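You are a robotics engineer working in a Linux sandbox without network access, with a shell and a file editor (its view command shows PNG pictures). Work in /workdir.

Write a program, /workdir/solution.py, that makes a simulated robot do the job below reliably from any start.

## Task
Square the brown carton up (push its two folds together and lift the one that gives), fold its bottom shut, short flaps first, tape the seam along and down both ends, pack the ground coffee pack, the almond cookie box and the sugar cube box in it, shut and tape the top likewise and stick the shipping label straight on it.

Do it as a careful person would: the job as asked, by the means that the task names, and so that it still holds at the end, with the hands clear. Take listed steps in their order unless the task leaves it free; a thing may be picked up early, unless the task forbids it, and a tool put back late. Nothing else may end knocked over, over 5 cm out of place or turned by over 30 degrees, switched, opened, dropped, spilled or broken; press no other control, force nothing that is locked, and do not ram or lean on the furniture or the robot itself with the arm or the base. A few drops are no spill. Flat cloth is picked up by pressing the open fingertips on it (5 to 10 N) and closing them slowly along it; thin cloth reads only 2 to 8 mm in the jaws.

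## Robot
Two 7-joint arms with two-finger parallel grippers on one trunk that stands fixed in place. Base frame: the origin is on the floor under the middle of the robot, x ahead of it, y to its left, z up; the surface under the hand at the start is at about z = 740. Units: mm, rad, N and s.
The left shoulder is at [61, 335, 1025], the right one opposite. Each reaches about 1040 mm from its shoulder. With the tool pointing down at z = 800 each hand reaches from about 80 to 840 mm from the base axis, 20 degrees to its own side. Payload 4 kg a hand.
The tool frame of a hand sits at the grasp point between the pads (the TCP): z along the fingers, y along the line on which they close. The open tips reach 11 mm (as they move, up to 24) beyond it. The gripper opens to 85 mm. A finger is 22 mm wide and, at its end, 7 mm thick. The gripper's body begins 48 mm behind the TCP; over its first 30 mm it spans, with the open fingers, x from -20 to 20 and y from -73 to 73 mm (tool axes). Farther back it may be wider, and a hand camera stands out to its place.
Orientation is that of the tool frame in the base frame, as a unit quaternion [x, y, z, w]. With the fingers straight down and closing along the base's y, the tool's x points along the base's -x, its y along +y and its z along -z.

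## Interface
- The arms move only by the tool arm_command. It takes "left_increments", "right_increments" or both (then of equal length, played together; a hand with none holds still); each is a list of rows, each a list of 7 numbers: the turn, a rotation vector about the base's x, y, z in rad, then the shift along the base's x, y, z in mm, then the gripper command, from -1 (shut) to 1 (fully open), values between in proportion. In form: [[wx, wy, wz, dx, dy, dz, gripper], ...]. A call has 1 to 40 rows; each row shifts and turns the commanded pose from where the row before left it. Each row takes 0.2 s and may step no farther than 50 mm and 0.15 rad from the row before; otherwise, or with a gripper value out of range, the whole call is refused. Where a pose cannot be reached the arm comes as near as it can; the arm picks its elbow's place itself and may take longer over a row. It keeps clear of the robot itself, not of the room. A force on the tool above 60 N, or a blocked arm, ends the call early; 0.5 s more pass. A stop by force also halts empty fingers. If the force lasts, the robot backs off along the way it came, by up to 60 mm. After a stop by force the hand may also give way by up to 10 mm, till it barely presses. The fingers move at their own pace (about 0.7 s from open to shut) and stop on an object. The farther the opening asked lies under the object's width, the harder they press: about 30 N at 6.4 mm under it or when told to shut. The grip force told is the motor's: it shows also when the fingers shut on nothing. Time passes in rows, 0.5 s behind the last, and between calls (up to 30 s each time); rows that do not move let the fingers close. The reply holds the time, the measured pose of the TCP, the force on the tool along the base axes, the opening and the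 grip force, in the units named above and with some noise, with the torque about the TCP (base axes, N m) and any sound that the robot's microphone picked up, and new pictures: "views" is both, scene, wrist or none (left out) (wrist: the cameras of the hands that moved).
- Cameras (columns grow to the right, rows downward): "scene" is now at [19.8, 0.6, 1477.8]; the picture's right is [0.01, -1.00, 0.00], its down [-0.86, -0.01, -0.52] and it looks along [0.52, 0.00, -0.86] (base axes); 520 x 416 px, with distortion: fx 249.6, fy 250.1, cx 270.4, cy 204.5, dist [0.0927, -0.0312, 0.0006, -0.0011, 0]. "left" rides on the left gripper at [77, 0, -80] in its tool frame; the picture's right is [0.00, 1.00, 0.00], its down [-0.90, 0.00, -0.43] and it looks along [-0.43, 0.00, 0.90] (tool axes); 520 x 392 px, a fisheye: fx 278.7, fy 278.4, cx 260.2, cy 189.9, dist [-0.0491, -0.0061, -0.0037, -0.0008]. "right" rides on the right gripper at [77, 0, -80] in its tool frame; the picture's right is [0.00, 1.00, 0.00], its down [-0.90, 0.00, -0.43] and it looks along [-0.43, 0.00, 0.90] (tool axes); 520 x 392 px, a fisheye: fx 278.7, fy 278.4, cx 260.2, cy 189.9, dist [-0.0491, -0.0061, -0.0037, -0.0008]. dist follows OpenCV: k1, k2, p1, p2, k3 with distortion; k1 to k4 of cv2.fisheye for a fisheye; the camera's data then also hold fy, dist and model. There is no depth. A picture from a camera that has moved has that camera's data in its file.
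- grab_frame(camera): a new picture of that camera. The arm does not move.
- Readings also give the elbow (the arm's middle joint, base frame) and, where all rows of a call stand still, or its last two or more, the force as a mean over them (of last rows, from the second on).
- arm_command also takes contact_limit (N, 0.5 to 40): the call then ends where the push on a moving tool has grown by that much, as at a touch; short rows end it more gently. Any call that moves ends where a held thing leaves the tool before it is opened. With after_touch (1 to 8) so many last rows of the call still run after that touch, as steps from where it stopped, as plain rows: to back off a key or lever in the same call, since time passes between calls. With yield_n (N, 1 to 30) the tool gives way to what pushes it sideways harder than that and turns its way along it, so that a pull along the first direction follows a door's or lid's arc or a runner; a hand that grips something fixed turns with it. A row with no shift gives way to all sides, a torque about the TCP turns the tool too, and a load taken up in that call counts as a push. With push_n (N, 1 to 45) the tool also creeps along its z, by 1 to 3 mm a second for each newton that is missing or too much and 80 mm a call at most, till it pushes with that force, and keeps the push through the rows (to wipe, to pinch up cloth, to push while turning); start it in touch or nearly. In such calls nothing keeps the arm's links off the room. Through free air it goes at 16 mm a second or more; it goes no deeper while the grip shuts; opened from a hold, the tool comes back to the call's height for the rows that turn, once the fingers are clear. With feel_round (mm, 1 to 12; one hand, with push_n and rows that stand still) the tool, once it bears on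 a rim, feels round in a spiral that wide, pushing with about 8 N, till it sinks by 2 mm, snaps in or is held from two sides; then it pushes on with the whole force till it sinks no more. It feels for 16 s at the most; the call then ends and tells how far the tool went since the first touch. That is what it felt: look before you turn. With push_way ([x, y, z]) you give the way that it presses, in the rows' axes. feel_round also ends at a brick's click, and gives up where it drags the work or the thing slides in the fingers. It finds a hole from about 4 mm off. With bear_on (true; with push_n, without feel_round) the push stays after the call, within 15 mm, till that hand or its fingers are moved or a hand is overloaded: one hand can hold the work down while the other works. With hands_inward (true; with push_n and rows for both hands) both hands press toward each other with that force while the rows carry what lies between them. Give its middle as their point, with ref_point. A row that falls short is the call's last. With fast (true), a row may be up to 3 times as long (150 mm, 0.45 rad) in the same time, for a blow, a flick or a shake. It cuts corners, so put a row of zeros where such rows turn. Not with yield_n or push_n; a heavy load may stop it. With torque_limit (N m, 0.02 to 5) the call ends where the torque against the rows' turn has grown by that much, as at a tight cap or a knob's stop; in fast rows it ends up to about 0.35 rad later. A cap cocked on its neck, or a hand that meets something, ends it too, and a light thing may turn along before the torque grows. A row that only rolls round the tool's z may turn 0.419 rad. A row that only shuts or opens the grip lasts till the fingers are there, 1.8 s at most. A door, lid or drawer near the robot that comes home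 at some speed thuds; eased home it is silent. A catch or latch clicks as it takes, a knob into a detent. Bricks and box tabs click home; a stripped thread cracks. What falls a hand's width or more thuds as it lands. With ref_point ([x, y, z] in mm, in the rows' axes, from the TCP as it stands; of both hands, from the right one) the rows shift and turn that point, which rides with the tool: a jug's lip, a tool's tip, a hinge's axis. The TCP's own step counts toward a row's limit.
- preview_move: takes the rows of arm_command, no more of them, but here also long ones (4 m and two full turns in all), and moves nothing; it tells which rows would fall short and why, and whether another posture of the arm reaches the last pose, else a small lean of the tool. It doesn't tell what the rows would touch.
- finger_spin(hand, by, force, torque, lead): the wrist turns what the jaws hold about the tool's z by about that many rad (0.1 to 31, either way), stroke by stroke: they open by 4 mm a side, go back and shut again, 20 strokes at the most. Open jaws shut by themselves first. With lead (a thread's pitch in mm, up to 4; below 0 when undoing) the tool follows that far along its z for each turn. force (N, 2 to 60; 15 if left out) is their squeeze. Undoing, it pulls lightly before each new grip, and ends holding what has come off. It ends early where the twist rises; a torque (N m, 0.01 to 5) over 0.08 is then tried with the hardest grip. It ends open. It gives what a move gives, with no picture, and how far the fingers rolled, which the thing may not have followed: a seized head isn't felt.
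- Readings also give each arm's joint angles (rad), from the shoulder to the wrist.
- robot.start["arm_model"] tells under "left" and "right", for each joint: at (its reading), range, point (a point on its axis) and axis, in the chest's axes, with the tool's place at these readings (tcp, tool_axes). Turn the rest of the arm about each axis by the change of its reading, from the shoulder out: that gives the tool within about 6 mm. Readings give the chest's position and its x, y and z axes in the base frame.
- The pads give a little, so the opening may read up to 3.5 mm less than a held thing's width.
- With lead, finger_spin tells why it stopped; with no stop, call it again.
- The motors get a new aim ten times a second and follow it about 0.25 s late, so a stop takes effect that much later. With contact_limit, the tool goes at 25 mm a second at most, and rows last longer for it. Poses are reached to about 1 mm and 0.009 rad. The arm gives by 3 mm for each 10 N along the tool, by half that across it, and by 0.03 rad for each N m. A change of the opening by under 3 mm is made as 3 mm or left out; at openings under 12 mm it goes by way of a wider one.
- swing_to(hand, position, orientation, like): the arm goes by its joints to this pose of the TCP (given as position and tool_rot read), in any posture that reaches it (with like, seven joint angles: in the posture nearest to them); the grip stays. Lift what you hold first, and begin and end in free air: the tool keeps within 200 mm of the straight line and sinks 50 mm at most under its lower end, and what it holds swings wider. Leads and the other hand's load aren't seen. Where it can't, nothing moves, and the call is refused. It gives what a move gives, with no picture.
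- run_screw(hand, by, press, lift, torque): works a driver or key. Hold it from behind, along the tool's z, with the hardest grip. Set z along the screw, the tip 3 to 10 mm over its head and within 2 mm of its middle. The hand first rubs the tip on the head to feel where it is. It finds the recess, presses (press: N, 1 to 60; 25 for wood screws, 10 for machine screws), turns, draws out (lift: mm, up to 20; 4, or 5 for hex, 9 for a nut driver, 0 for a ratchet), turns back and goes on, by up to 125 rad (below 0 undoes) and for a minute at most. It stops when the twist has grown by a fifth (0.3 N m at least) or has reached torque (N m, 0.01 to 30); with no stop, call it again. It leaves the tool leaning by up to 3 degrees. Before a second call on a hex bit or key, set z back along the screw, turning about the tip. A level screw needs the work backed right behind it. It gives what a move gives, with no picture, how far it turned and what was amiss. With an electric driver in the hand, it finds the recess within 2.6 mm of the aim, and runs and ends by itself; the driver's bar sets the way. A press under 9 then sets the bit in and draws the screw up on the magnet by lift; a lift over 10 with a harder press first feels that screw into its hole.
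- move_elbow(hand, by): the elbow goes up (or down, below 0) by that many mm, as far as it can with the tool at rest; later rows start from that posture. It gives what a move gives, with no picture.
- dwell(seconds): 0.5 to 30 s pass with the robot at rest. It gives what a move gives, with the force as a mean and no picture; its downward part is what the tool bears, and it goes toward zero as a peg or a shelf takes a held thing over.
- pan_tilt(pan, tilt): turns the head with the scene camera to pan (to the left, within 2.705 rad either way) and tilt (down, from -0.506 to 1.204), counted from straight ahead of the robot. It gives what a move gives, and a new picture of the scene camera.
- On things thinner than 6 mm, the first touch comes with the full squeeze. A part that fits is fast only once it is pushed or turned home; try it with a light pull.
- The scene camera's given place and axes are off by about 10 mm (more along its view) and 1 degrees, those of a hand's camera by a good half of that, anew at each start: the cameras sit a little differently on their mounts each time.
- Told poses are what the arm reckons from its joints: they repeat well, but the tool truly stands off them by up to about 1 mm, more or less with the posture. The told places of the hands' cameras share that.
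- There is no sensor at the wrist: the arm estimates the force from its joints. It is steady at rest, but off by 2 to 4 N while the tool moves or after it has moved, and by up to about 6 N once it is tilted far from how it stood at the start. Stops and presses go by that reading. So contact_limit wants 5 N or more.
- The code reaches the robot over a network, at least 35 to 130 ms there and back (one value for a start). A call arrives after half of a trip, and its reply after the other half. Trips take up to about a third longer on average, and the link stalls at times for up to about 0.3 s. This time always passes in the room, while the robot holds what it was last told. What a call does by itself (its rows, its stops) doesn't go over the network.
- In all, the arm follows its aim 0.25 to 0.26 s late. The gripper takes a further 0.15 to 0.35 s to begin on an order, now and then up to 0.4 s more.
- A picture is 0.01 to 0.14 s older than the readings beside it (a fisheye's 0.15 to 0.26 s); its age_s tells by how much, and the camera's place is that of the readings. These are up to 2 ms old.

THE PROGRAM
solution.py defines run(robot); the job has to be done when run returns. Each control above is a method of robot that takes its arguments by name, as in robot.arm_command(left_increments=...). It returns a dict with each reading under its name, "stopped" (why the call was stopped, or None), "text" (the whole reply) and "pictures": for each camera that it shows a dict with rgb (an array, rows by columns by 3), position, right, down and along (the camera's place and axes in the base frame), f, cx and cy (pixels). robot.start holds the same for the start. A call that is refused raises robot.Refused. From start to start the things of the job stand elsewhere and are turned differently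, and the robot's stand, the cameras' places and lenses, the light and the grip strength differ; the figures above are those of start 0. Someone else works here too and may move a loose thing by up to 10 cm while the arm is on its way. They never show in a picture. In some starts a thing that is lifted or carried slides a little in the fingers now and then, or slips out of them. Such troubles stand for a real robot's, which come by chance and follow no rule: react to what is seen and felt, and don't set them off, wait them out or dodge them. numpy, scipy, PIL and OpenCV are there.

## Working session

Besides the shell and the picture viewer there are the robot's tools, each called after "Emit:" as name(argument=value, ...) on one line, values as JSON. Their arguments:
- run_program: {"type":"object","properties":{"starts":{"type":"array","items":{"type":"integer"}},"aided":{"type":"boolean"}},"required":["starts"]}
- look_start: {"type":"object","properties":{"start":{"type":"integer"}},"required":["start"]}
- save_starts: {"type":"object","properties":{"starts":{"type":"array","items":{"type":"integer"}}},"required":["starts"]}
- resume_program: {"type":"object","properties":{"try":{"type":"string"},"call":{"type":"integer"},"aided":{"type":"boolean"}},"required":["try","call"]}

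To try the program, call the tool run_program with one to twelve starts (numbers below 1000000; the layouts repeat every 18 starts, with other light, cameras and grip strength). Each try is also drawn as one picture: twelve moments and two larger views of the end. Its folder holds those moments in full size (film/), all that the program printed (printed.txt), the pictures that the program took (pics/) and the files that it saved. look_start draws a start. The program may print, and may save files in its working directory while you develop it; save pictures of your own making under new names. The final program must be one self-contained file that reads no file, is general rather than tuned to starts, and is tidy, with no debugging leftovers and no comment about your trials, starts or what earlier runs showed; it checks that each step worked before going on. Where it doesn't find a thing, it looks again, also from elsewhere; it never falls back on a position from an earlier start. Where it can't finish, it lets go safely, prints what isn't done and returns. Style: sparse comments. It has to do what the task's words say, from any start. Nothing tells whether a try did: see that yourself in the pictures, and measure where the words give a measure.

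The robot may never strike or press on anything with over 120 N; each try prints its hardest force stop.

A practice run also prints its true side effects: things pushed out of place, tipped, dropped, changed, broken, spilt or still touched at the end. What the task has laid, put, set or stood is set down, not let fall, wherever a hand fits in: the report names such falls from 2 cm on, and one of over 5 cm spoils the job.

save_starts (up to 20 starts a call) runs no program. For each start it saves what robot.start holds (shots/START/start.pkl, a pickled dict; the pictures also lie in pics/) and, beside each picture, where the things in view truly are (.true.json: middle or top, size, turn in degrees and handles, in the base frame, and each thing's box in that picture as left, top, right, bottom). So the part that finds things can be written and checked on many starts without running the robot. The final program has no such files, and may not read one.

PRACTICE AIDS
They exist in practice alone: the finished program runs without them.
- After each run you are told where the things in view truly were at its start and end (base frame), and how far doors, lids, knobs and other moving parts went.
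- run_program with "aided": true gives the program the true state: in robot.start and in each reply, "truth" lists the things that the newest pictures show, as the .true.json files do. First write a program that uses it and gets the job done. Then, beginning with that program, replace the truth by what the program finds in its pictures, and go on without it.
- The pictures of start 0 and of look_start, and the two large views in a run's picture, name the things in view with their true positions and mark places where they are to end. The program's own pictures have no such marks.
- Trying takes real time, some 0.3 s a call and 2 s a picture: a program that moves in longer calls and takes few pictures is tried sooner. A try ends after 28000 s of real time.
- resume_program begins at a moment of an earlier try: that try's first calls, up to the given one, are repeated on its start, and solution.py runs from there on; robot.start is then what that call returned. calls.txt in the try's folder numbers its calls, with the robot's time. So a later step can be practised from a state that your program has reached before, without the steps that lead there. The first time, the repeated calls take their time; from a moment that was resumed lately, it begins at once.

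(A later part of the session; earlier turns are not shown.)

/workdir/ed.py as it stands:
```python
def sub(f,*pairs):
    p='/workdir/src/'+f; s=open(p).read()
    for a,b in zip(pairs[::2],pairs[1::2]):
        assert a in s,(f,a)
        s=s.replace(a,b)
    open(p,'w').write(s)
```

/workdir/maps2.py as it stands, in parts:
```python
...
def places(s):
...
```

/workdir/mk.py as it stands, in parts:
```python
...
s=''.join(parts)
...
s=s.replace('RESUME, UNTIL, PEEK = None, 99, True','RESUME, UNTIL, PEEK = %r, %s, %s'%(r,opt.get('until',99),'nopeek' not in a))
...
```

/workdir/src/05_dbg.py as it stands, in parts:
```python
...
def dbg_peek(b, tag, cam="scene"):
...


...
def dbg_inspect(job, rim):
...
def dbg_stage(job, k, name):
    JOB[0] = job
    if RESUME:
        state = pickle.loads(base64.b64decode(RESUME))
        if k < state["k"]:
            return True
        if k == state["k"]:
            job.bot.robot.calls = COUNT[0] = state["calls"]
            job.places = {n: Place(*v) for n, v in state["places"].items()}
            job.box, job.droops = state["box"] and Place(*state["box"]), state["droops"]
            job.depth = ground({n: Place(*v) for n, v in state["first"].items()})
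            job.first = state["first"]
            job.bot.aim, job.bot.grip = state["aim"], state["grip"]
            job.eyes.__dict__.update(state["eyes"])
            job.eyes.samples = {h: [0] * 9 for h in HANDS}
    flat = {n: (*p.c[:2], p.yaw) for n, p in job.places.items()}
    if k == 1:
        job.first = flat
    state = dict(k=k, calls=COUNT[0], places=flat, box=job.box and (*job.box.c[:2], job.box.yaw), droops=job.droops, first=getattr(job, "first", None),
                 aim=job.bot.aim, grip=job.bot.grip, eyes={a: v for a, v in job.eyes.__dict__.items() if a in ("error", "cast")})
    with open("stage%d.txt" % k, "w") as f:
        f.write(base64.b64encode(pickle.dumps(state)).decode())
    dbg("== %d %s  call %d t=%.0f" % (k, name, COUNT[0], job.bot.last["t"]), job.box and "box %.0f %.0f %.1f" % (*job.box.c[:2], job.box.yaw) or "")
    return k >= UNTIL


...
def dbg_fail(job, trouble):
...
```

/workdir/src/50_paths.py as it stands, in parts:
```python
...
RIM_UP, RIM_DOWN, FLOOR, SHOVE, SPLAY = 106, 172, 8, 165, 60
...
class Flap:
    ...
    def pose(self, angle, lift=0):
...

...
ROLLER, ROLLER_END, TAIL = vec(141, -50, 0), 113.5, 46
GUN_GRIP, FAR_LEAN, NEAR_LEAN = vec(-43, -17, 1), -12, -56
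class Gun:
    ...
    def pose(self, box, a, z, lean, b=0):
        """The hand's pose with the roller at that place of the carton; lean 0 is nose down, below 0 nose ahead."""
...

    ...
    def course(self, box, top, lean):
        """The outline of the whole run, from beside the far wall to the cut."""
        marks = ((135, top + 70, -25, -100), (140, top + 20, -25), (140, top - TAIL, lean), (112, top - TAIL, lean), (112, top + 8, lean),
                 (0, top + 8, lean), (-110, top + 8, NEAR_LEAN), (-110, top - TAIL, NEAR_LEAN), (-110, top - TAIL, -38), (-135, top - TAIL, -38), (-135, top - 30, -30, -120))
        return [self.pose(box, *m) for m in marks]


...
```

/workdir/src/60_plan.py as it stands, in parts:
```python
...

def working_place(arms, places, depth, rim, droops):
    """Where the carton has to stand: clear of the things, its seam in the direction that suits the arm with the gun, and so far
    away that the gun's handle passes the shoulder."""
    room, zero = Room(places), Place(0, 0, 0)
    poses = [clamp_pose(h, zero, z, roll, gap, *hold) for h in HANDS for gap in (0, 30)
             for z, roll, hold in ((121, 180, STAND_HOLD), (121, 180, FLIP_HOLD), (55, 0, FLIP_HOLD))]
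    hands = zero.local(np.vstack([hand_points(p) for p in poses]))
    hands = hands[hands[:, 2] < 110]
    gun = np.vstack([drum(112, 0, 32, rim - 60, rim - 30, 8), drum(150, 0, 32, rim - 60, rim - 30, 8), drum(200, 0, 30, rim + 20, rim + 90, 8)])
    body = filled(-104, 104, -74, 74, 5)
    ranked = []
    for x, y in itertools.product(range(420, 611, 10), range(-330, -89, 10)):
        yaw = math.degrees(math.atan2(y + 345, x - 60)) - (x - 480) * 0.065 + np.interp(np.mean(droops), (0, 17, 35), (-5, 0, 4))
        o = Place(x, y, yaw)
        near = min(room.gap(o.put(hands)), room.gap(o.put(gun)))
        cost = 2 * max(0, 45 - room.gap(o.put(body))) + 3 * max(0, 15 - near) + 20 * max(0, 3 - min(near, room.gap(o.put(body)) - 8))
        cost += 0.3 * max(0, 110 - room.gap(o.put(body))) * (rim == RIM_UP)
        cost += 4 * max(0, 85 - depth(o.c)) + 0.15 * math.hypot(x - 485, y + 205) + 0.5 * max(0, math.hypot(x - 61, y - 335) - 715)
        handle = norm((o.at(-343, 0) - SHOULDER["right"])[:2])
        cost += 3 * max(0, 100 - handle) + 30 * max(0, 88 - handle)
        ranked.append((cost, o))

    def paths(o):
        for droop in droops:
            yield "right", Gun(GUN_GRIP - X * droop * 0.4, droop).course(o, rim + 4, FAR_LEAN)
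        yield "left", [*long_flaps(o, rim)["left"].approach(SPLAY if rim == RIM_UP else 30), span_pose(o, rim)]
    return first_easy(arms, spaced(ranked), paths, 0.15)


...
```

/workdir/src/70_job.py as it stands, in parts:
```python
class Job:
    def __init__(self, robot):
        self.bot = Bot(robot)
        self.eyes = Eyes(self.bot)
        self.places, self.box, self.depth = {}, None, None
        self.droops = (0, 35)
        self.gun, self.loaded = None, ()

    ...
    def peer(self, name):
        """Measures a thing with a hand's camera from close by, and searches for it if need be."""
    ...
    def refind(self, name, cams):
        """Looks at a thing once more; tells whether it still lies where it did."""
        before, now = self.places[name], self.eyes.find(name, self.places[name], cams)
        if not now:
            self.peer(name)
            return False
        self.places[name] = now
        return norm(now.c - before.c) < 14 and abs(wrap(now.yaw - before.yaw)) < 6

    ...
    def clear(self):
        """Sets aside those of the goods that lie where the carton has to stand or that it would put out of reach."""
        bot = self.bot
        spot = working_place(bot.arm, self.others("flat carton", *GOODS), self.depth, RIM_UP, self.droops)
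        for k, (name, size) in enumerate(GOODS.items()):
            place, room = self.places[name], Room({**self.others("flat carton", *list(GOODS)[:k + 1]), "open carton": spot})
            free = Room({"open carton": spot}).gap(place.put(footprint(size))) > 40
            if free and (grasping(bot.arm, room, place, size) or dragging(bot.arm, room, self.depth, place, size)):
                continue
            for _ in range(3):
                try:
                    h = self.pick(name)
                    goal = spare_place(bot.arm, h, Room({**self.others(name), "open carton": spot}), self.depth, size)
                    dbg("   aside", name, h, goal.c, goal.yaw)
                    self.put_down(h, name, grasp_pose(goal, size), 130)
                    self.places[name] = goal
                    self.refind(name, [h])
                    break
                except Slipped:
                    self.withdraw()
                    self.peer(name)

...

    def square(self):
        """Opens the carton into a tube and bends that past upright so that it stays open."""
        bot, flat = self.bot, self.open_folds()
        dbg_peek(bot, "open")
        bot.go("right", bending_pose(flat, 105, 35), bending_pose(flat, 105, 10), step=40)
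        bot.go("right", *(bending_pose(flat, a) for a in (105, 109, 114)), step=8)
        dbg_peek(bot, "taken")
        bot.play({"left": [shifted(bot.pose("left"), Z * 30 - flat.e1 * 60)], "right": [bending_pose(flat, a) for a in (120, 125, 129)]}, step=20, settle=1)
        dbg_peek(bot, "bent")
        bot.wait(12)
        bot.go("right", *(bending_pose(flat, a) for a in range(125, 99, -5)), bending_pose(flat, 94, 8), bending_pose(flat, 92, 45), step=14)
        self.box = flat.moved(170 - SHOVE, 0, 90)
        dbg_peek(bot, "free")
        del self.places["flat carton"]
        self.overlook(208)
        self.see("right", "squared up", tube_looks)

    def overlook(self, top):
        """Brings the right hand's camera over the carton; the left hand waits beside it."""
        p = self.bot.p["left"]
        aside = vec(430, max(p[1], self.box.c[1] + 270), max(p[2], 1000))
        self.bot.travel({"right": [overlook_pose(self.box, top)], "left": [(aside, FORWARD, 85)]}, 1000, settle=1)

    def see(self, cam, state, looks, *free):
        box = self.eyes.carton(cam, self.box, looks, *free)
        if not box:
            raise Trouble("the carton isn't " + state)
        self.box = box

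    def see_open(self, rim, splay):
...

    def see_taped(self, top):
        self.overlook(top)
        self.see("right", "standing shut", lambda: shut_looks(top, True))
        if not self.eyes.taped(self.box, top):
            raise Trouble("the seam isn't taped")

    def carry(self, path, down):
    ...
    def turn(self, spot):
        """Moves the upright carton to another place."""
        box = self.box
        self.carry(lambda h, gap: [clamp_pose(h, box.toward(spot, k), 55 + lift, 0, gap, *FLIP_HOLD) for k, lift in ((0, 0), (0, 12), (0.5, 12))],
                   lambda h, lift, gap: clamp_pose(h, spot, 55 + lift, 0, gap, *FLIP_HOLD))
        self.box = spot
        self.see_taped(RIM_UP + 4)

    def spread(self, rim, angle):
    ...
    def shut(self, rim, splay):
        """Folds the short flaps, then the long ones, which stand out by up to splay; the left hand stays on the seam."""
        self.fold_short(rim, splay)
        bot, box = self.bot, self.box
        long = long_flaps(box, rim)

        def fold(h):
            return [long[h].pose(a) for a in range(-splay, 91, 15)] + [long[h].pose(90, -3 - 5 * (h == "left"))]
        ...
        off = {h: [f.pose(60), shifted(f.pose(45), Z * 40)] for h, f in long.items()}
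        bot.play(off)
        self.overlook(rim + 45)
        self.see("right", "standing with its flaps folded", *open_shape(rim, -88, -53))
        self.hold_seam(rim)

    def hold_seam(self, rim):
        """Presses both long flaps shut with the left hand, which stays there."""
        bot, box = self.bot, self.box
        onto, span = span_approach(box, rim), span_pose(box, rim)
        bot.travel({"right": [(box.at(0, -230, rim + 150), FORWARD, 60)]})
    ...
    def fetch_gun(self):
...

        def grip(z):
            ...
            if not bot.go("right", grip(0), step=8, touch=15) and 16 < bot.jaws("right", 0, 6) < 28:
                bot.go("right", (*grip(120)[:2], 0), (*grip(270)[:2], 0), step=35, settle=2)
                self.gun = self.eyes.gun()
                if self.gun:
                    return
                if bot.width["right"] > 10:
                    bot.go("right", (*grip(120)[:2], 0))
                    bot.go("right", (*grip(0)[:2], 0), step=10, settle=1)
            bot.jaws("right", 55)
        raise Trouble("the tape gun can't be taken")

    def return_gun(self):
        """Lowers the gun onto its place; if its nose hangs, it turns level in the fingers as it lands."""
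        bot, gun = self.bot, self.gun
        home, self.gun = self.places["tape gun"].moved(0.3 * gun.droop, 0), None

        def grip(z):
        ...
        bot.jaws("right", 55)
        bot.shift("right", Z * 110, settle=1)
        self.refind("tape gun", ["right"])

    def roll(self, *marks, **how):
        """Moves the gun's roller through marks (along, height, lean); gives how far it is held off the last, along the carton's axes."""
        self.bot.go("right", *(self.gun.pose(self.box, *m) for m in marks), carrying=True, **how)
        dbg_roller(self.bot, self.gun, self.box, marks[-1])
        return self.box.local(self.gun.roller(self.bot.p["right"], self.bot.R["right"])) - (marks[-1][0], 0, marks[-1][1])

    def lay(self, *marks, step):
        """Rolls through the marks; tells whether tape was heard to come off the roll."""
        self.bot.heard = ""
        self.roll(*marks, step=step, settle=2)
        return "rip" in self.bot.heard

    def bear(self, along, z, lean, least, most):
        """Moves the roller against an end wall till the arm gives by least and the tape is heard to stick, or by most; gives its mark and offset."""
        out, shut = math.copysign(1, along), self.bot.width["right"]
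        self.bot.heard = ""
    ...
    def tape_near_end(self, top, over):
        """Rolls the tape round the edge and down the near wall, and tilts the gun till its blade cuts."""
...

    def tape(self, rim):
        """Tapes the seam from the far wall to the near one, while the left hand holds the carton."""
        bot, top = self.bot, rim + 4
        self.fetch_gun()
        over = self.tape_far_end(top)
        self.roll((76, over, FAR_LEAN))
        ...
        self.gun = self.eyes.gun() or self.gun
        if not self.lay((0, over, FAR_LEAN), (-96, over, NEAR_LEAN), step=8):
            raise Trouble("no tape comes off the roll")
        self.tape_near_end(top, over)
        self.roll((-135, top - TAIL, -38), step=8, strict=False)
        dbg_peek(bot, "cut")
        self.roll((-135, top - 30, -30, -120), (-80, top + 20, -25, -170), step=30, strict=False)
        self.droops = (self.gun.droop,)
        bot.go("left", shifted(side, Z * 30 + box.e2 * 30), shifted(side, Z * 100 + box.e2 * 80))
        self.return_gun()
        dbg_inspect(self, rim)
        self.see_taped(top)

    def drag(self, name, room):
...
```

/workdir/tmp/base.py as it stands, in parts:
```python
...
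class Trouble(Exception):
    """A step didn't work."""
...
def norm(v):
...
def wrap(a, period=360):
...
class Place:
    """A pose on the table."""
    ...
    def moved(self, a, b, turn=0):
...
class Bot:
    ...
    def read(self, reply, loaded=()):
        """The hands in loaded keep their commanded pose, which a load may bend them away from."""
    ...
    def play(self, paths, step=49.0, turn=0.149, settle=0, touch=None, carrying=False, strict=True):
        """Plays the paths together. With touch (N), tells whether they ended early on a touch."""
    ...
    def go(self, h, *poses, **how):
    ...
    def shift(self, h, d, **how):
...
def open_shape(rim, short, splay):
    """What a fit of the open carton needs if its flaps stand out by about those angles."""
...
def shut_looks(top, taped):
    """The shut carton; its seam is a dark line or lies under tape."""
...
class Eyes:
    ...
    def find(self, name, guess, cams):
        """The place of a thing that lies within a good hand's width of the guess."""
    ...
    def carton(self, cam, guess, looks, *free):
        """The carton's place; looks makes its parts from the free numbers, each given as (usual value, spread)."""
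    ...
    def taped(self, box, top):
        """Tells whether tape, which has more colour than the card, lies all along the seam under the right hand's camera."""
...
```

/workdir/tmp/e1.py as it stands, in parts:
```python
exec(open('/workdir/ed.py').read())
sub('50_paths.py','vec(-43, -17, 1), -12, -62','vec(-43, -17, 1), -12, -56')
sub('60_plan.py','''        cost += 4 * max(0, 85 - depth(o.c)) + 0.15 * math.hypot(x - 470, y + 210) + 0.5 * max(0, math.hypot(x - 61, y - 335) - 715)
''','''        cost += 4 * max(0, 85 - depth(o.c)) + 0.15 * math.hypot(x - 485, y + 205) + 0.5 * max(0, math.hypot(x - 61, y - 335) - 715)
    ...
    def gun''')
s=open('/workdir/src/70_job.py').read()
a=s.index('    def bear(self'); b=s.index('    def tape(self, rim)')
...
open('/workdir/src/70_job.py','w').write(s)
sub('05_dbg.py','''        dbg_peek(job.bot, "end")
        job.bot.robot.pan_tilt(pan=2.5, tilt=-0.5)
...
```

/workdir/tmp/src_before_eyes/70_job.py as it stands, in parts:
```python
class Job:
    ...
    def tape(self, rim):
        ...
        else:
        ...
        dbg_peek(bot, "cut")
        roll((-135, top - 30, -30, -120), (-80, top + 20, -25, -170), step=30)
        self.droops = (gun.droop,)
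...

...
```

View /workdir/tmp/m.png

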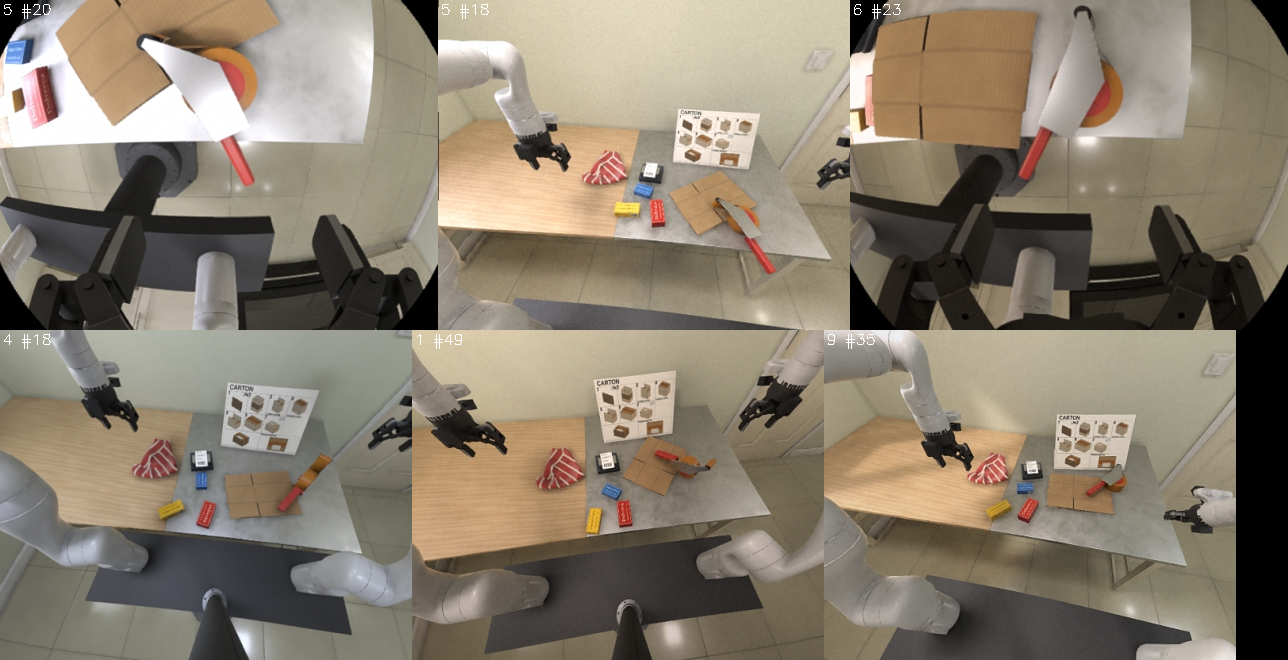

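```bash
cd /workdir; cp -r src tmp/src_044; python3 - <<'E'
exec(open('/workdir/ed.py').read())
sub('60_plan.py',
'def working_place(arms, places, depth, rim, droops):','def working_place(arms, places, depth, rim):',
' - (x - 480) * 0.065 + np.interp(np.mean(droops), (0, 17, 35), (-5, 0, 4))',' - (x - 480) * 0.065',
'        for droop in droops:','        for droop in (0, 36):')
sub('50_paths.py',
'(0, top + 8, lean), (-110, top + 8, NEAR_LEAN), (-110, top - TAIL, NEAR_LEAN)','(0, top + 8, lean), (-117, top, NEAR_LEAN), (-110, top - TAIL, NEAR_LEAN)')
sub('05_dbg.py',
'job.box, job.droops = state["box"] and Place(*state["box"]), state["droops"]','job.box = state["box"] and Place(*state["box"])',
' droops=job.droops,','')
sub('70_job.py',
'''        self.droops = (0, 35)
        self.gun, self.loaded = None, ()''','''        self.gun, self.gun_home, self.loaded = None, None, ()''',
', self.droops)',')',
'''        self.droops = (self.gun.droop,)
''','',
# squaring again
'''    def square(self):
        """Opens the carton into a tube and bends that past upright so that it stays open."""
''','''    def open_tube(self):
        """Opens the carton into a tube and bends that past upright so that it stays open."""
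''',
'''        self.box = flat.moved(170 - SHOVE, 0, 90)
        dbg_peek(bot, "free")
        del self.places["flat carton"]
        self.overlook(208)
        self.see("right", "squared up", tube_looks)
''','''        dbg_peek(bot, "free")
        return flat.moved(170 - SHOVE, 0, 90)

    def square(self):
        for _ in range(3):
            self.box = self.open_tube()
            self.overlook(208)
            if self.shows("right", tube_looks):
                del self.places["flat carton"]
                return
            self.peer("flat carton")
        raise Trouble("the carton doesn't stay squared up")
''',
'''    def see(self, cam, state, looks, *free):
        box = self.eyes.carton(cam, self.box, looks, *free)
        if not box:
            raise Trouble("the carton isn't " + state)
        self.box = box
''','''    def shows(self, cam, looks, *free):
        """Tells whether the carton looks like that, at once or from another place, and keeps where it was seen."""
        box = self.eyes.carton(cam, self.box, looks, *free)
        if not box and cam == "right":
            self.bot.shift(cam, Z * 60 - self.box.e1 * 50, settle=1, strict=False)
        box = box or self.eyes.carton(cam if cam == "right" else "scene", self.box, looks, *free)
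        self.box = box or self.box
        return bool(box)

    def see(self, cam, state, looks, *free):
        if not self.shows(cam, looks, *free):
            raise Trouble("the carton isn't " + state)
''',
'''        bot.play(off)
        self.overlook(rim + 45)
        self.see("right", "standing with its flaps folded", *open_shape(rim, -88, -53))
        self.hold_seam(rim)

    def hold_seam(self, rim):
        """Presses both long flaps shut with the left hand, which stays there."""
        bot, box = self.bot, self.box
''','''        bot.play(off)
        self.hold_seam(rim)

    def hold_seam(self, rim):
        """Presses both long flaps, which have sprung back a little, shut with the left hand, which stays there."""
        self.overlook(rim + 45)
        self.see("right", "standing with its flaps folded", *open_shape(rim, -88, -53))
        bot, box = self.bot, self.box
''',
'''                bot.go("right", (*grip(120)[:2], 0), (*grip(270)[:2], 0), step=35, settle=2)
                self.gun = self.eyes.gun()
                if self.gun:
                    return
                if bot.width["right"] > 10:
                    bot.go("right", (*grip(120)[:2], 0))
                    bot.go("right", (*grip(0)[:2], 0), step=10, settle=1)
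''','''                self.gun_home = self.gun_home or self.places["tape gun"]
                bot.go("right", (*grip(150)[:2], 0), step=35, settle=2)
                if bot.width["right"] > 10:
                    self.gun = self.eyes.gun()
                    if self.gun:
                        return
                    bot.go("right", (*grip(0)[:2], 0), step=10, settle=1)
''',
'''    def return_gun(self):
        """Lowers the gun onto its place; if its nose hangs, it turns level in the fingers as it lands."""
        bot, gun = self.bot, self.gun
        home, self.gun = self.places["tape gun"].moved(0.3 * gun.droop, 0), None
''','''    def lower_gun(self):
        """Lowers the gun onto its place; if its nose hangs, it turns level in the fingers as it lands."""
        bot, gun = self.bot, self.gun
        home, self.places["tape gun"] = self.gun_home.moved(0.3 * gun.droop, 0), self.gun_home
''',
'''        bot.shift("right", Z * 110, settle=1)
        self.refind("tape gun", ["right"])

    def roll(''','''        bot.shift("right", Z * 110, settle=1)

    def return_gun(self):
        """Brings the gun back to where it was taken from, also from where it has fallen."""
        for _ in range(4):
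            with contextlib.suppress(Slipped):
                if self.gun and self.bot.width["right"] > 10:
                    self.lower_gun()
            self.gun = None
            self.refind("tape gun", ["right"])
            place, home = self.places["tape gun"], self.gun_home or self.places["tape gun"]
            if norm(place.c - home.c) < 30 and abs(wrap(place.yaw - home.yaw)) < 15:
                self.gun_home = None
                return
            self.fetch_gun()
        raise Trouble("the tape gun can't be put back")

    def roll(''',
'carrying=True, **how)\n        dbg_roller','carrying=True, strict=False, **how)\n        dbg_roller',
'''    def tape(self, rim):
        """Tapes the seam from the far wall to the near one, while the left hand holds the carton."""
        bot, top = self.bot, rim + 4
        self.fetch_gun()
        over''','''    def lay_strip(self, rim):
        """Tapes the seam from the far wall to the near one, while the left hand holds the carton; tells whether the tape ran through."""
        bot, top, pressing = self.bot, rim + 4, self.bot.pose("left")
        self.fetch_gun()
        if norm(bot.p["left"] - pressing[0]) > 30:
            return False
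        if norm(bot.pose("left")[0] - pressing[0]) > 0.5:
            bot.go("left", pressing, step=6, settle=2)
        over''',
'''        if not self.lay((0, over, FAR_LEAN), (-96, over, NEAR_LEAN), step=8):
            raise Trouble("no tape comes off the roll")
        self.tape_near_end(top, over)
        self.roll((-135, top - TAIL, -38), step=8, strict=False)''','''        whole = self.lay((0, over, FAR_LEAN), (-96, over, NEAR_LEAN), step=8) and "snap" not in bot.heard
        self.tape_near_end(top, over)
        self.roll((-135, top - TAIL, -38), step=8)''',
'(-80, top + 20, -25, -170), step=30, strict=False)','(-80, top + 20, -25, -170), step=30)',
'''        self.return_gun()
        dbg_inspect(self, rim)
        self.see_taped(top)
''','''        return whole

    def tape(self, rim):
        """Lays a strip of tape; if it isn't whole, the flaps are pressed shut again for another one."""
        for _ in range(3):
            try:
                whole = self.lay_strip(rim)
            except Trouble as trouble:
                print("The taping was broken off: %s." % trouble)
                dbg_fail(self, trouble)
                whole = False
            self.return_gun()
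            dbg_inspect(self, rim)
            if whole and self.taped(rim + 4):
                return
            self.hold_seam(rim)
        raise Trouble("the seam isn't taped")
''',
'''    def see_taped(self, top):
        self.overlook(top)
        self.see("right", "standing shut", lambda: shut_looks(top, True))
        if not self.eyes.taped(self.box, top):
            raise Trouble("the seam isn't taped")
''','''    def taped(self, top):
        self.overlook(top)
        return self.shows("right", lambda: shut_looks(top, True)) and self.eyes.taped(self.box, top)
''',
'''        self.see_taped(RIM_UP + 4)
''','''        if not self.taped(RIM_UP + 4):
            raise Trouble("the carton isn't standing shut")
''',
'''        if self.gun:
            self.return_gun()''','''        if self.gun and bot.width["right"] > 10:
            self.lower_gun()''')
E
grep -n "droops\|see_taped" src/*.py; python3 mk.py inspect; cat mockall.sh; grep -n "def \|class " mock.py | head -30
```

```text
2092 lines
#!/bin/bash
cd /workdir; python3 mk.py truth out=tmp/sol_mock.py >/dev/null || exit
(python3 mock.py ${1:-35} 0 2 4 6 8 10 12 14 16 > tmp/k1 2>&1 & python3 mock.py ${2:-0} 1 3 5 7 9 11 13 15 17 > tmp/k2 2>&1; wait); cat tmp/k1 tmp/k2 | sed -e 's/left/L/g;s/right/R/g' -e 's/ calls=[0-9]* cpu=[0-9]*//' | grep -v '^ *$' | cut -c1-200
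8:class Refused(Exception): pass
9:class Mock:
11:    def __init__(s,n,m):
17:    def where(s):
20:    def note(s,kind,v):
22:    def reply(s,stop=None,heard=''):
32:    def check(s,hands):
49:    def arm_command(s,**k):
68:    def swing_to(s,hand,position,orientation,like=None):
72:    def grab_frame(s,camera): s.t+=0.1; s.pics+=1; return s.reply()
73:    def dwell(s,seconds): s.t+=seconds; return s.reply()
74:    def __getattr__(s,n): return lambda **k: s.reply()
```

```bash
cd /workdir; python3 - <<'E'
exec(open('/workdir/ed.py').read())
sub('70_job.py','''        before, now = self.places[name], self.eyes.find(name, self.places[name], cams)
''','''        before = self.places.get(name)
        now = before and self.eyes.find(name, before, cams)
''')
E
grep -E "^#[0-9]+ tape:.*snap" runs/04[34]*/log.txt | cut -c1-60; sed -n 49,67p mock.py; ./mockall.sh | tail -24
```

```text
runs/043_start207/log.txt:#303 tape:1832 t=601 |l 515,-121,8
runs/044_start223/log.txt:#141 tape:1831 t=284 |l 480,-152,9
    def arm_command(s,**k):
        m=s.m; hs=[h for h in m.HANDS if k.get(h+'_increments')]; ln={len(k[h+'_increments']) for h in hs}; assert len(ln)==1; n=ln.pop(); assert 1<=n<=40
        for i in range(n):
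            for h in hs:
                r=k[h+'_increments'][i]; a=np.array(r[:3]); d=np.array(r[3:6])
                assert np.linalg.norm(d)<=50 and np.linalg.norm(a)<=0.15 and abs(r[6])<=1,(h,r)
                s.p[h]=s.p[h]+d; s.R[h]=Rot.from_rotvec(a).as_matrix()@s.R[h]; s.w[h]=(r[6]+1)*42.5
                s.q[h],ok=s.arm[h].inverse(s.p[h],s.R[h],s.q[h])
                lim=np.nonzero(np.minimum(s.q[h]-s.arm[h].range[:,0],s.arm[h].range[:,1]-s.q[h])<0.01)[0]+1
                if not ok: s.note(h+' UNR %s'%lim,-np.linalg.norm(s.arm[h].forward(s.q[h])[0]-s.p[h]))
                elif len(lim): s.note(h+' limit %s'%lim,0)
                s.t+=(max(0.2,np.linalg.norm(d)/25) if 'contact_limit' in k else 0.2)/len(hs)
            s.check(hs)
        s.t+=0.6; w=s.where()
        touch=k.get('contact_limit') in (6,8) and w in('take_folds','tape') or w=='drag' and 'contact_limit' in k
        r=s.reply('row %d changed by'%n if touch else None,'rip snap')
        job=m.JOB[0]
        if m.dbg_where().startswith('bear'): a=job.box.local(job.gun.roller(s.p['right'],s.R['right']))[0]; r['right_position']=list(s.p['right']+job.box.e1*(np.sign(a)*113.5-a))
        return r
Stopped: the seam isn't taped. Not done: taping the bottom, turning the carton over, opening the top, packing, folding the top, taping the top, labelling.
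start 3 t=497 survR3 pickL1 carrR0 carrL3 see_R0 holdR0 let_L1 
     put_down:1855 L table -3; open_tube:1496 hands 14; open_tube:1497 hands 15
Stopped: the seam isn't taped. Not done: taping the bottom, turning the carton over, opening the top, packing, folding the top, taping the top, labelling.
start 5 t=411 see_L!3 tapeR1 let_L2 
     open_tube:1496 hands 14; open_tube:1497 hands 15; let_go:1980 L UNR [6] -2; let_go:1983 L limit [6] 0
Stopped: the seam isn't taped. Not done: taping the bottom, turning the carton over, opening the top, packing, folding the top, taping the top, labelling.
start 7 t=432 survR3 peerL1 carrR0 holdR1 holdR0 let_L0 
     open_tube:1496 hands 14; open_tube:1497 hands 15; lay_strip:1781 R limit [6] 0; hold_seam:1638 R limit [6] 0
Stopped: the seam isn't taped. Not done: taping the bottom, turning the carton over, opening the top, packing, folding the top, taping the top, labelling.
start 9 t=398 tapeR2 let_L1 
     open_tube:1496 hands 14; open_tube:1497 hands 15
Stopped: the seam isn't taped. Not done: taping the bottom, turning the carton over, opening the top, packing, folding the top, taping the top, labelling.
start 11 t=415 see_L!4 see_R1 tapeR1 let_L2 
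     open_tube:1496 hands 14; open_tube:1497 hands 15; let_go:1980 L UNR [6] -3; let_go:1983 L UNR [6] -1
Stopped: the seam isn't taped. Not done: taping the bottom, turning the carton over, opening the top, packing, folding the top, taping the top, labelling.
start 13 t=412 peerL1 see_R1 holdR0 let_L0 
     open_tube:1496 hands 14; open_tube:1497 hands 15
Stopped: the seam isn't taped. Not done: taping the bottom, turning the carton over, opening the top, packing, folding the top, taping the top, labelling.
start 15 t=412 see_R1 holdR0 let_L1 
     open_tube:1496 hands 14; open_tube:1497 hands 15
Stopped: the seam isn't taped. Not done: taping the bottom, turning the carton over, opening the top, packing, folding the top, taping the top, labelling.
start 17 t=426 survR3 carrR0 carrL0 tapeR2 tapeR0 tapeR0 let_L1 
     open_tube:1496 hands 14; open_tube:1497 hands 15
```

```bash
cd /workdir; grep -A14 -E "^#303 tape:1832" runs/043_start207/log.txt | grep -v "  q " | cut -c1-170; sed -n 1832p runs/043_start207/solution.py; sed -i "s/if touch else None,'rip snap')/if touch else None,'rip snap' if m.dbg_where().startswith('tape_near_end') else 'rip')/" mock.py; ./mockall.sh | cut -c1-150
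```

```text
#303 tape:1832 t=601 |l 515,-121,859 F1,2,19 w86 |r 468,-386,1058 F1,2,-2 w22 heard=snap
   roller -77.8 -170.9 129.0 lean -25.1  aim -80.0 130.0  F [ 1.6  1.  -1.9]
#304 tape:1834 t=602 |l 488,-44,965 F2,-0,-0 w85 |r 468,-387,1058 F1,1,-0 w22
#305 return_gun:1752 t=605 |l 488,-45,965 F0,-1,-1 w85 |r 583,-448,1016 F1,1,-4 w22
#306 return_gun:1753 t=607 |l 488,-45,965 F0,-1,-1 w85 |r 582,-446,908 F2,1,-3 w22
#307 return_gun:1754 t=610 |l 488,-44,966 F1,0,-1 w85 |r 582,-446,772 F-1,1,9 w22
#308 return_gun:1755 t=613 |l 488,-44,966 F1,0,-1 w85 |r 582,-446,772 F2,1,1 w55
#309 return_gun:1756 t=615 |l 488,-44,966 F1,-1,-1 w85 |r 582,-446,877 F3,-1,-1 w55
        self.roll((-135, top - 30, -30, -120), (-80, top + 20, -25, -170), step=30, strict=False)
start 0 t=564 peerL2 slidR1 carrR0 see_L!2 takeL2 labeL!3 
     open_tube:1496 hands 14; open_tube:1497 hands 15; lay_strip:1773 hands 16
start 2 t=639 survL3 peerR1 peerR0 carrR1 see_L!3 see_R1 carrL1 see_L!2 pickL1 pickL1 holdL1 peerR0 takeL2 labeL!3 
     take_folds:1468 R tape gun 4; open_tube:1496 hands 14; open_tube:1497 hands 15; lay_strip:1773 hands 16; carry:1547 L limit [4] 0
start 4 t=591 peerL1 peerR1 carrL2 see_L!3 carrL1 see_L!2 aim_L1 labeL!3 
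     open_tube:1496 hands 14; open_tube:1497 hands 15; lay_strip:1773 hands 16
start 6 t=577 survR3 see_L!3 see_L!3 takeL1 labeL!3 
     open_tube:1496 hands 14; open_tube:1497 hands 15; lay_strip:1773 hands 16
start 8 t=620 see_L!3 see_R0 carrL1 see_L!2 takeL2 labeL!3 
     put_down:1855 L table -3; open_tube:1496 hands 14; open_tube:1497 hands 15; lay_strip:1773 hands 16
start 10 t=579 peerL1 carrL!2 see_L!3 see_R1 carrL1 see_L!2 takeL1 labeL!3 
     open_tube:1496 hands 14; open_tube:1497 hands 15; lay_strip:1773 hands 16
start 12 t=623 survR3 pickL2 carrL3 carrL1 see_L!2 takeL2 labeL!3 
     put_down:1855 L table -3; open_tube:1496 hands 14; open_tube:1497 hands 15; lay_strip:1773 hands 16; pick:1841 L open carton 3
start 14 t=568 squaR1 carrR1 carrL1 see_R0 carrL0 see_L!2 takeL2 labeL!3 
     open_tube:1496 hands 14; open_tube:1497 hands 15; lay_strip:1773 hands 16
start 16 t=583 survR3 carrR0 carrL1 carrL0 see_L2 takeL2 labeL!3 
     open_tube:1496 hands 14; open_tube:1497 hands 15; lay_strip:1773 hands 16; drag:1816 R almond cookie box -7
start 1 t=590 survR2 peerL1 carrL2 tapeR0 carrL0 see_L!2 takeL1 aim_L1 labeL!3 
     open_tube:1496 hands 14; open_tube:1497 hands 15
start 3 t=643 survR3 pickL1 carrR0 carrL3 see_R0 carrL0 see_L!2 takeL2 aim_L!1 labeL!3 
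     put_down:1855 L table -3; open_tube:1496 hands 14; open_tube:1497 hands 15
start 5 t=570 see_L!3 tapeR1 carrR1 see_L!3 takeL2 labeL!3 
     open_tube:1496 hands 14; open_tube:1497 hands 15
start 7 t=558 survR3 peerL1 carrR0 tapeR1 see_L!2 takeL1 labeL!3 
     open_tube:1496 hands 14; open_tube:1497 hands 15; lay_strip:1781 R limit [6] 0; taped:1540 R limit [6] 0
start 9 t=560 tapeR2 carrR1 carrL0 see_L!2 takeL2 labeL!3 
     open_tube:1496 hands 14; open_tube:1497 hands 15
start 11 t=567 see_L!4 see_R1 carrL1 see_L!2 takeL2 labeL!3 
     open_tube:1496 hands 14; open_tube:1497 hands 15
start 13 t=542 peerL1 see_R1 see_L!2 takeL1 labeL!3 
     open_tube:1496 hands 14; open_tube:1497 hands 15
start 15 t=575 see_R1 carrL0 see_L!2 takeL2 
     open_tube:1496 hands 14; open_tube:1497 hands 15
start 17 t=579 survR3 carrR0 carrL0 tapeR2 carrR1 carrL0 see_L!2 takeL2 labeL!3 
     open_tube:1496 hands 14; open_tube:1497 hands 15
```

```bash
cd /workdir; python3 mk.py inspect
```

```text
2093 lines
```

Emit:
run_program(starts=[232,233,235,237,238,239,240,241,242,243,221,223], aided=true)

```text
start 232: the program ran to its end; ended at 447 s after 227 calls; force stops 0; side effects: none; picture: runs/046_start232/film.png
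truly, at the start (base frame, mm): brown carton middle [450.0, -195.0, 742.0], turned -90.0 degrees; ground coffee pack middle [385.0, -15.0, 760.0], turned 2.0 degrees; brown carton inside top [405.0, -195.0, 813.0], turned -90.0 degrees; almond cookie box middle [519.0, -40.0, 759.0], turned 159.0 degrees; sugar cube box middle [519.0, 96.0, 755.0], turned 44.0 degrees; shipping label middle [625.0, 25.0, 815.0], turned -90.0 degrees; brown carton back top flap middle [536.0, -335.0, 751.0], turned to 0.0 degrees (shut 90.0, open 0.0); brown carton back wall middle [450.0, -335.0, 751.0], turned to 178.0 degrees (shut 90.0, open 0.0); brown carton back bottom flap middle [364.0, -335.0, 751.0], turned to 0.0 degrees (shut 90.0, open 0.0); brown carton front top flap middle [536.0, -195.0, 742.0], turned to 0.0 degrees (shut 90.0, open 0.0); red tape gun middle [494.0, -568.0, 769.0], turned 5.0 degrees; brown carton left top flap middle [533.0, -165.0, 748.0], turned to 0.0 degrees (shut 90.0, open 0.0); brown carton left wall middle [450.0, -165.0, 748.0], turned to 2.0 degrees (shut 90.0, open 0.0); brown carton front bottom flap middle [364.0, -195.0, 742.0], turned to 0.0 degrees (shut 90.0, open 0.0); brown carton left bottom flap middle [368.0, -165.0, 748.0], turned to 0.0 degrees (shut 90.0, open 0.0); carton leaflet middle [839.0, -295.0, 873.0], turned -90.0 degrees
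truly, at the end (base frame, mm): brown carton middle [492.0, -153.0, 792.0], turned 13.0 degrees; ground coffee pack middle [375.0, -110.0, 760.0], turned 1.0 degrees; brown carton inside top [508.0, -223.0, 748.0], turned 13.0 degrees; almond cookie box middle [519.0, -40.0, 759.0], turned 159.0 degrees; sugar cube box middle [519.0, 96.0, 755.0], turned 44.0 degrees; shipping label middle [625.0, 25.0, 815.0], turned -90.0 degrees; brown carton back top flap middle [535.0, -314.0, 870.0], turned to -41.0 degrees (shut 90.0, open 0.0); red tape gun middle [495.0, -570.0, 769.0], turned 5.0 degrees; brown carton left top flap middle [412.0, -246.0, 875.0], turned to 0.0 degrees (shut 90.0, open 0.0); brown carton back wall middle [530.0, -291.0, 792.0], turned to 92.3 degrees (shut 90.0, open 0.0); brown carton left wall middle [412.0, -246.0, 792.0], turned to 87.7 degrees (shut 90.0, open 0.0); red napkin middle [652.0, 271.0, 748.0], its own corners [[622.0, 398.0, 741.0], [691.0, 216.0, 754.0], [669.0, 318.0, 755.0], [780.0, 265.0, 749.0]], 36% lying open; brown carton right top flap middle [610.0, -199.0, 875.0], turned to 0.1 degrees (shut 90.0, open 0.0); brown carton back bottom flap middle [522.0, -257.0, 742.0], turned to 90.0 degrees (shut 90.0, open 0.0); brown carton left bottom flap middle [446.0, -236.0, 746.0], turned to 89.8 degrees (shut 90.0, open 0.0); brown carton front top flap middle [487.0, -131.0, 871.0], turned to -38.3 degrees (shut 90.0, open 0.0)
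truly, parts that move: brown carton back top flap turns from 90 (shut) to 0 (open) degrees: 0 at the start, -78.9 to 10.6 on the way, -41 at the end; brown carton back wall turns from 90 (shut) to 0 (open) degrees: 178 at the start, 51.1 to 178 on the way, 92.3 at the end; brown carton back bottom flap turns from 90 (shut) to 0 (open) degrees: 0 at the start, -39.9 to 90.3 on the way, 90 at the end; brown carton front top flap turns from 90 (shut) to 0 (open) degrees: 0 at the start, -74.4 to 10.3 on the way, -38.3 at the end; brown carton left top flap turns from 90 (shut) to 0 (open) degrees: 0 at the start, 0 to 0 on the way, 0 at the end; brown carton left wall turns from 90 (shut) to 0 (open) degrees: 2 at the start, 2 to 128.9 on the way, 87.7 at the end; brown carton front bottom flap turns from 90 (shut) to 0 (open) degrees: 0 at the start, -39.9 to 90.3 on the way, 90.1 at the end; brown carton left bottom flap turns from 90 (shut) to 0 (open) degrees: 0 at the start, 0 to 109.2 on the way, 89.8 at the end
Stopped: the ground coffee pack is out of reach. Not done: packing, folding the top, taping the top, labelling.

start 233: the program ran to its end; ended at 859 s after 454 calls; force stops 0; side effects: none; picture: runs/046_start233/film.png
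truly, at the start (base frame, mm): brown carton middle [429.0, -206.0, 742.0], turned -78.0 degrees; ground coffee pack middle [367.0, -19.0, 760.0], turned 30.0 degrees; brown carton inside top [386.0, -215.0, 813.0], turned -78.0 degrees; almond cookie box middle [366.0, 93.0, 759.0], turned -13.0 degrees; sugar cube box middle [514.0, 24.0, 755.0], turned -113.0 degrees; shipping label middle [653.0, 36.0, 815.0], turned -88.0 degrees; brown carton back wall middle [458.0, -343.0, 751.0], turned to 178.0 degrees (shut 90.0, open 0.0); brown carton back top flap middle [542.0, -325.0, 751.0], turned to 0.0 degrees (shut 90.0, open 0.0); brown carton left wall middle [423.0, -176.0, 748.0], turned to 2.0 degrees (shut 90.0, open 0.0); brown carton front top flap middle [514.0, -188.0, 742.0], turned to 0.0 degrees (shut 90.0, open 0.0); brown carton back bottom flap middle [373.0, -360.0, 751.0], turned to 0.0 degrees (shut 90.0, open 0.0); brown carton left top flap middle [504.0, -159.0, 748.0], turned to 0.0 degrees (shut 90.0, open 0.0); brown carton front bottom flap middle [345.0, -223.0, 742.0], turned to 0.0 degrees (shut 90.0, open 0.0); brown carton left bottom flap middle [343.0, -193.0, 748.0], turned to 0.0 degrees (shut 90.0, open 0.0); label feeder middle [683.0, 37.0, 777.0], turned -88.0 degrees; red tape gun middle [532.0, -533.0, 769.0], turned 13.0 degrees
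truly, at the end (base frame, mm): brown carton middle [480.0, -143.0, 792.0], turned 13.0 degrees; shipping label middle [493.0, -176.0, 845.0], turned -76.0 degrees; red tape gun middle [532.0, -537.0, 769.0], turned 11.0 degrees; brown carton back top flap middle [510.0, -246.0, 843.0], turned to 89.7 degrees (shut 90.0, open 0.0); brown carton back wall middle [518.0, -281.0, 792.0], turned to 92.6 degrees (shut 90.0, open 0.0); brown carton left top flap middle [434.0, -225.0, 839.0], turned to 89.8 degrees (shut 90.0, open 0.0); brown carton left wall middle [400.0, -235.0, 792.0], turned to 87.4 degrees (shut 90.0, open 0.0); red napkin middle [652.0, 271.0, 748.0], its own corners [[622.0, 398.0, 741.0], [691.0, 216.0, 754.0], [669.0, 318.0, 755.0], [780.0, 265.0, 749.0]], 36% lying open; brown carton right top flap middle [564.0, -198.0, 839.0], turned to 89.8 degrees (shut 90.0, open 0.0); brown carton front top flap middle [488.0, -177.0, 843.0], turned to 90.1 degrees (shut 90.0, open 0.0); brown carton right wall middle [598.0, -189.0, 792.0], turned to 87.4 degrees (shut 90.0, open 0.0)
truly, parts that move: brown carton back wall turns from 90 (shut) to 0 (open) degrees: 178 at the start, 51.4 to 178 on the way, 92.6 at the end; brown carton back top flap turns from 90 (shut) to 0 (open) degrees: 0 at the start, -75.4 to 90.3 on the way, 89.7 at the end; brown carton left wall turns from 90 (shut) to 0 (open) degrees: 2 at the start, 2 to 128.7 on the way, 87.4 at the end; brown carton front top flap turns from 90 (shut) to 0 (open) degrees: 0 at the start, -70.4 to 90.3 on the way, 90.1 at the end; brown carton back bottom flap turns from 90 (shut) to 0 (open) degrees: 0 at the start, -50.9 to 90.3 on the way, 90 at the end; brown carton left top flap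 turns from 90 (shut) to 0 (open) degrees: 0 at the start, 0 to 107.2 on the way, 89.8 at the end; brown carton front bottom flap turns from 90 (shut) to 0 (open) degrees: 0 at the start, -28.6 to 90.8 on the way, 90 at the end; brown carton left bottom flap turns from 90 (shut) to 0 (open) degrees: 0 at the start, 0 to 109.5 on the way, 89.7 at the end
The taping was broken off: the tape gun doesn't meet the carton.

start 235: the program ran to its end; ended at 738 s after 374 calls; force stops 0; side effects: none; picture: runs/046_start235/film.png
truly, at the start (base frame, mm): brown carton middle [518.0, -214.0, 742.0], turned -31.0 degrees; ground coffee pack middle [307.0, -26.0, 760.0], turned -1.0 degrees; brown carton inside top [495.0, -252.0, 813.0], turned -31.0 degrees; almond cookie box middle [290.0, 109.0, 759.0], turned -11.0 degrees; sugar cube box middle [431.0, 22.0, 755.0], turned -124.0 degrees; shipping label middle [582.0, 26.0, 815.0], turned -85.0 degrees; brown carton back bottom flap middle [593.0, -361.0, 751.0], turned to 0.0 degrees (shut 90.0, open 0.0); red tape gun middle [425.0, -581.0, 769.0], turned 6.0 degrees; brown carton back wall middle [638.0, -287.0, 751.0], turned to 178.0 degrees (shut 90.0, open 0.0); brown carton front bottom flap middle [473.0, -288.0, 742.0], turned to 0.0 degrees (shut 90.0, open 0.0); label feeder middle [612.0, 29.0, 777.0], turned -85.0 degrees; brown carton left bottom flap middle [450.0, -269.0, 748.0], turned to 0.0 degrees (shut 90.0, open 0.0); brown carton left top flap middle [535.0, -128.0, 748.0], turned to 0.0 degrees (shut 90.0, open 0.0); brown carton left wall middle [492.0, -199.0, 748.0], turned to 2.0 degrees (shut 90.0, open 0.0); brown carton front top flap middle [563.0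, -141.0, 742.0], turned to 0.0 degrees (shut 90.0, open 0.0); brown carton back top flap middle [683.0, -214.0, 751.0], turned to 0.0 degrees (shut 90.0, open 0.0)
truly, at the end (base frame, mm): brown carton middle [484.0, -171.0, 792.0], turned 13.0 degrees; shipping label middle [496.0, -206.0, 845.0], turned -77.0 degrees; red tape gun middle [427.0, -580.0, 769.0], turned 5.0 degrees; brown carton back top flap middle [515.0, -274.0, 843.0], turned to 90.1 degrees (shut 90.0, open 0.0); brown carton left top flap middle [439.0, -254.0, 839.0], turned to 89.9 degrees (shut 90.0, open 0.0); brown carton back wall middle [523.0, -309.0, 792.0], turned to 92.5 degrees (shut 90.0, open 0.0); brown carton left wall middle [404.0, -264.0, 792.0], turned to 87.5 degrees (shut 90.0, open 0.0); red napkin middle [602.0, 271.0, 748.0], its own corners [[572.0, 398.0, 741.0], [641.0, 216.0, 754.0], [619.0, 318.0, 755.0], [730.0, 265.0, 749.0]], 36% lying open; brown carton front top flap middle [492.0, -206.0, 843.0], turned to 90.2 degrees (shut 90.0, open 0.0); brown carton right top flap middle [568.0, -226.0, 839.0], turned to 89.9 degrees (shut 90.0, open 0.0); brown carton right wall middle [602.0, -216.0, 792.0], turned to 87.5 degrees (shut 90.0, open 0.0)
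truly, parts that move: brown carton back bottom flap turns from 90 (shut) to 0 (open) degrees: 0 at the start, -28 to 90.3 on the way, 90 at the end; brown carton back wall turns from 90 (shut) to 0 (open) degrees: 178 at the start, 51.2 to 178 on the way, 92.5 at the end; brown carton front bottom flap turns from 90 (shut) to 0 (open) degrees: 0 at the start, -50.3 to 90.3 on the way, 90 at the end; brown carton left bottom flap turns from 90 (shut) to 0 (open) degrees: 0 at the start, 0 to 113.1 on the way, 89.7 at the end; brown carton left top flap turns from 90 (shut) to 0 (open) degrees: 0 at the start, 0 to 106.9 on the way, 89.9 at the end; brown carton left wall turns from 90 (shut) to 0 (open) degrees: 2 at the start, 2 to 128.8 on the way, 87.5 at the end; brown carton front top flap turns from 90 (shut) to 0 (open) degrees: 0 at the start, -78.4 to 90.3 on the way, 90.2 at the end; brown carton back top flap turns from 90 (shut) to 0 (open) degrees: 0 at the start, -76 to 90.3 on the way, 90.1 at the end

start 237: the program ran to its end; ended at 762 s after 395 calls; force stops 0; side effects: none; picture: runs/046_start237/film.png
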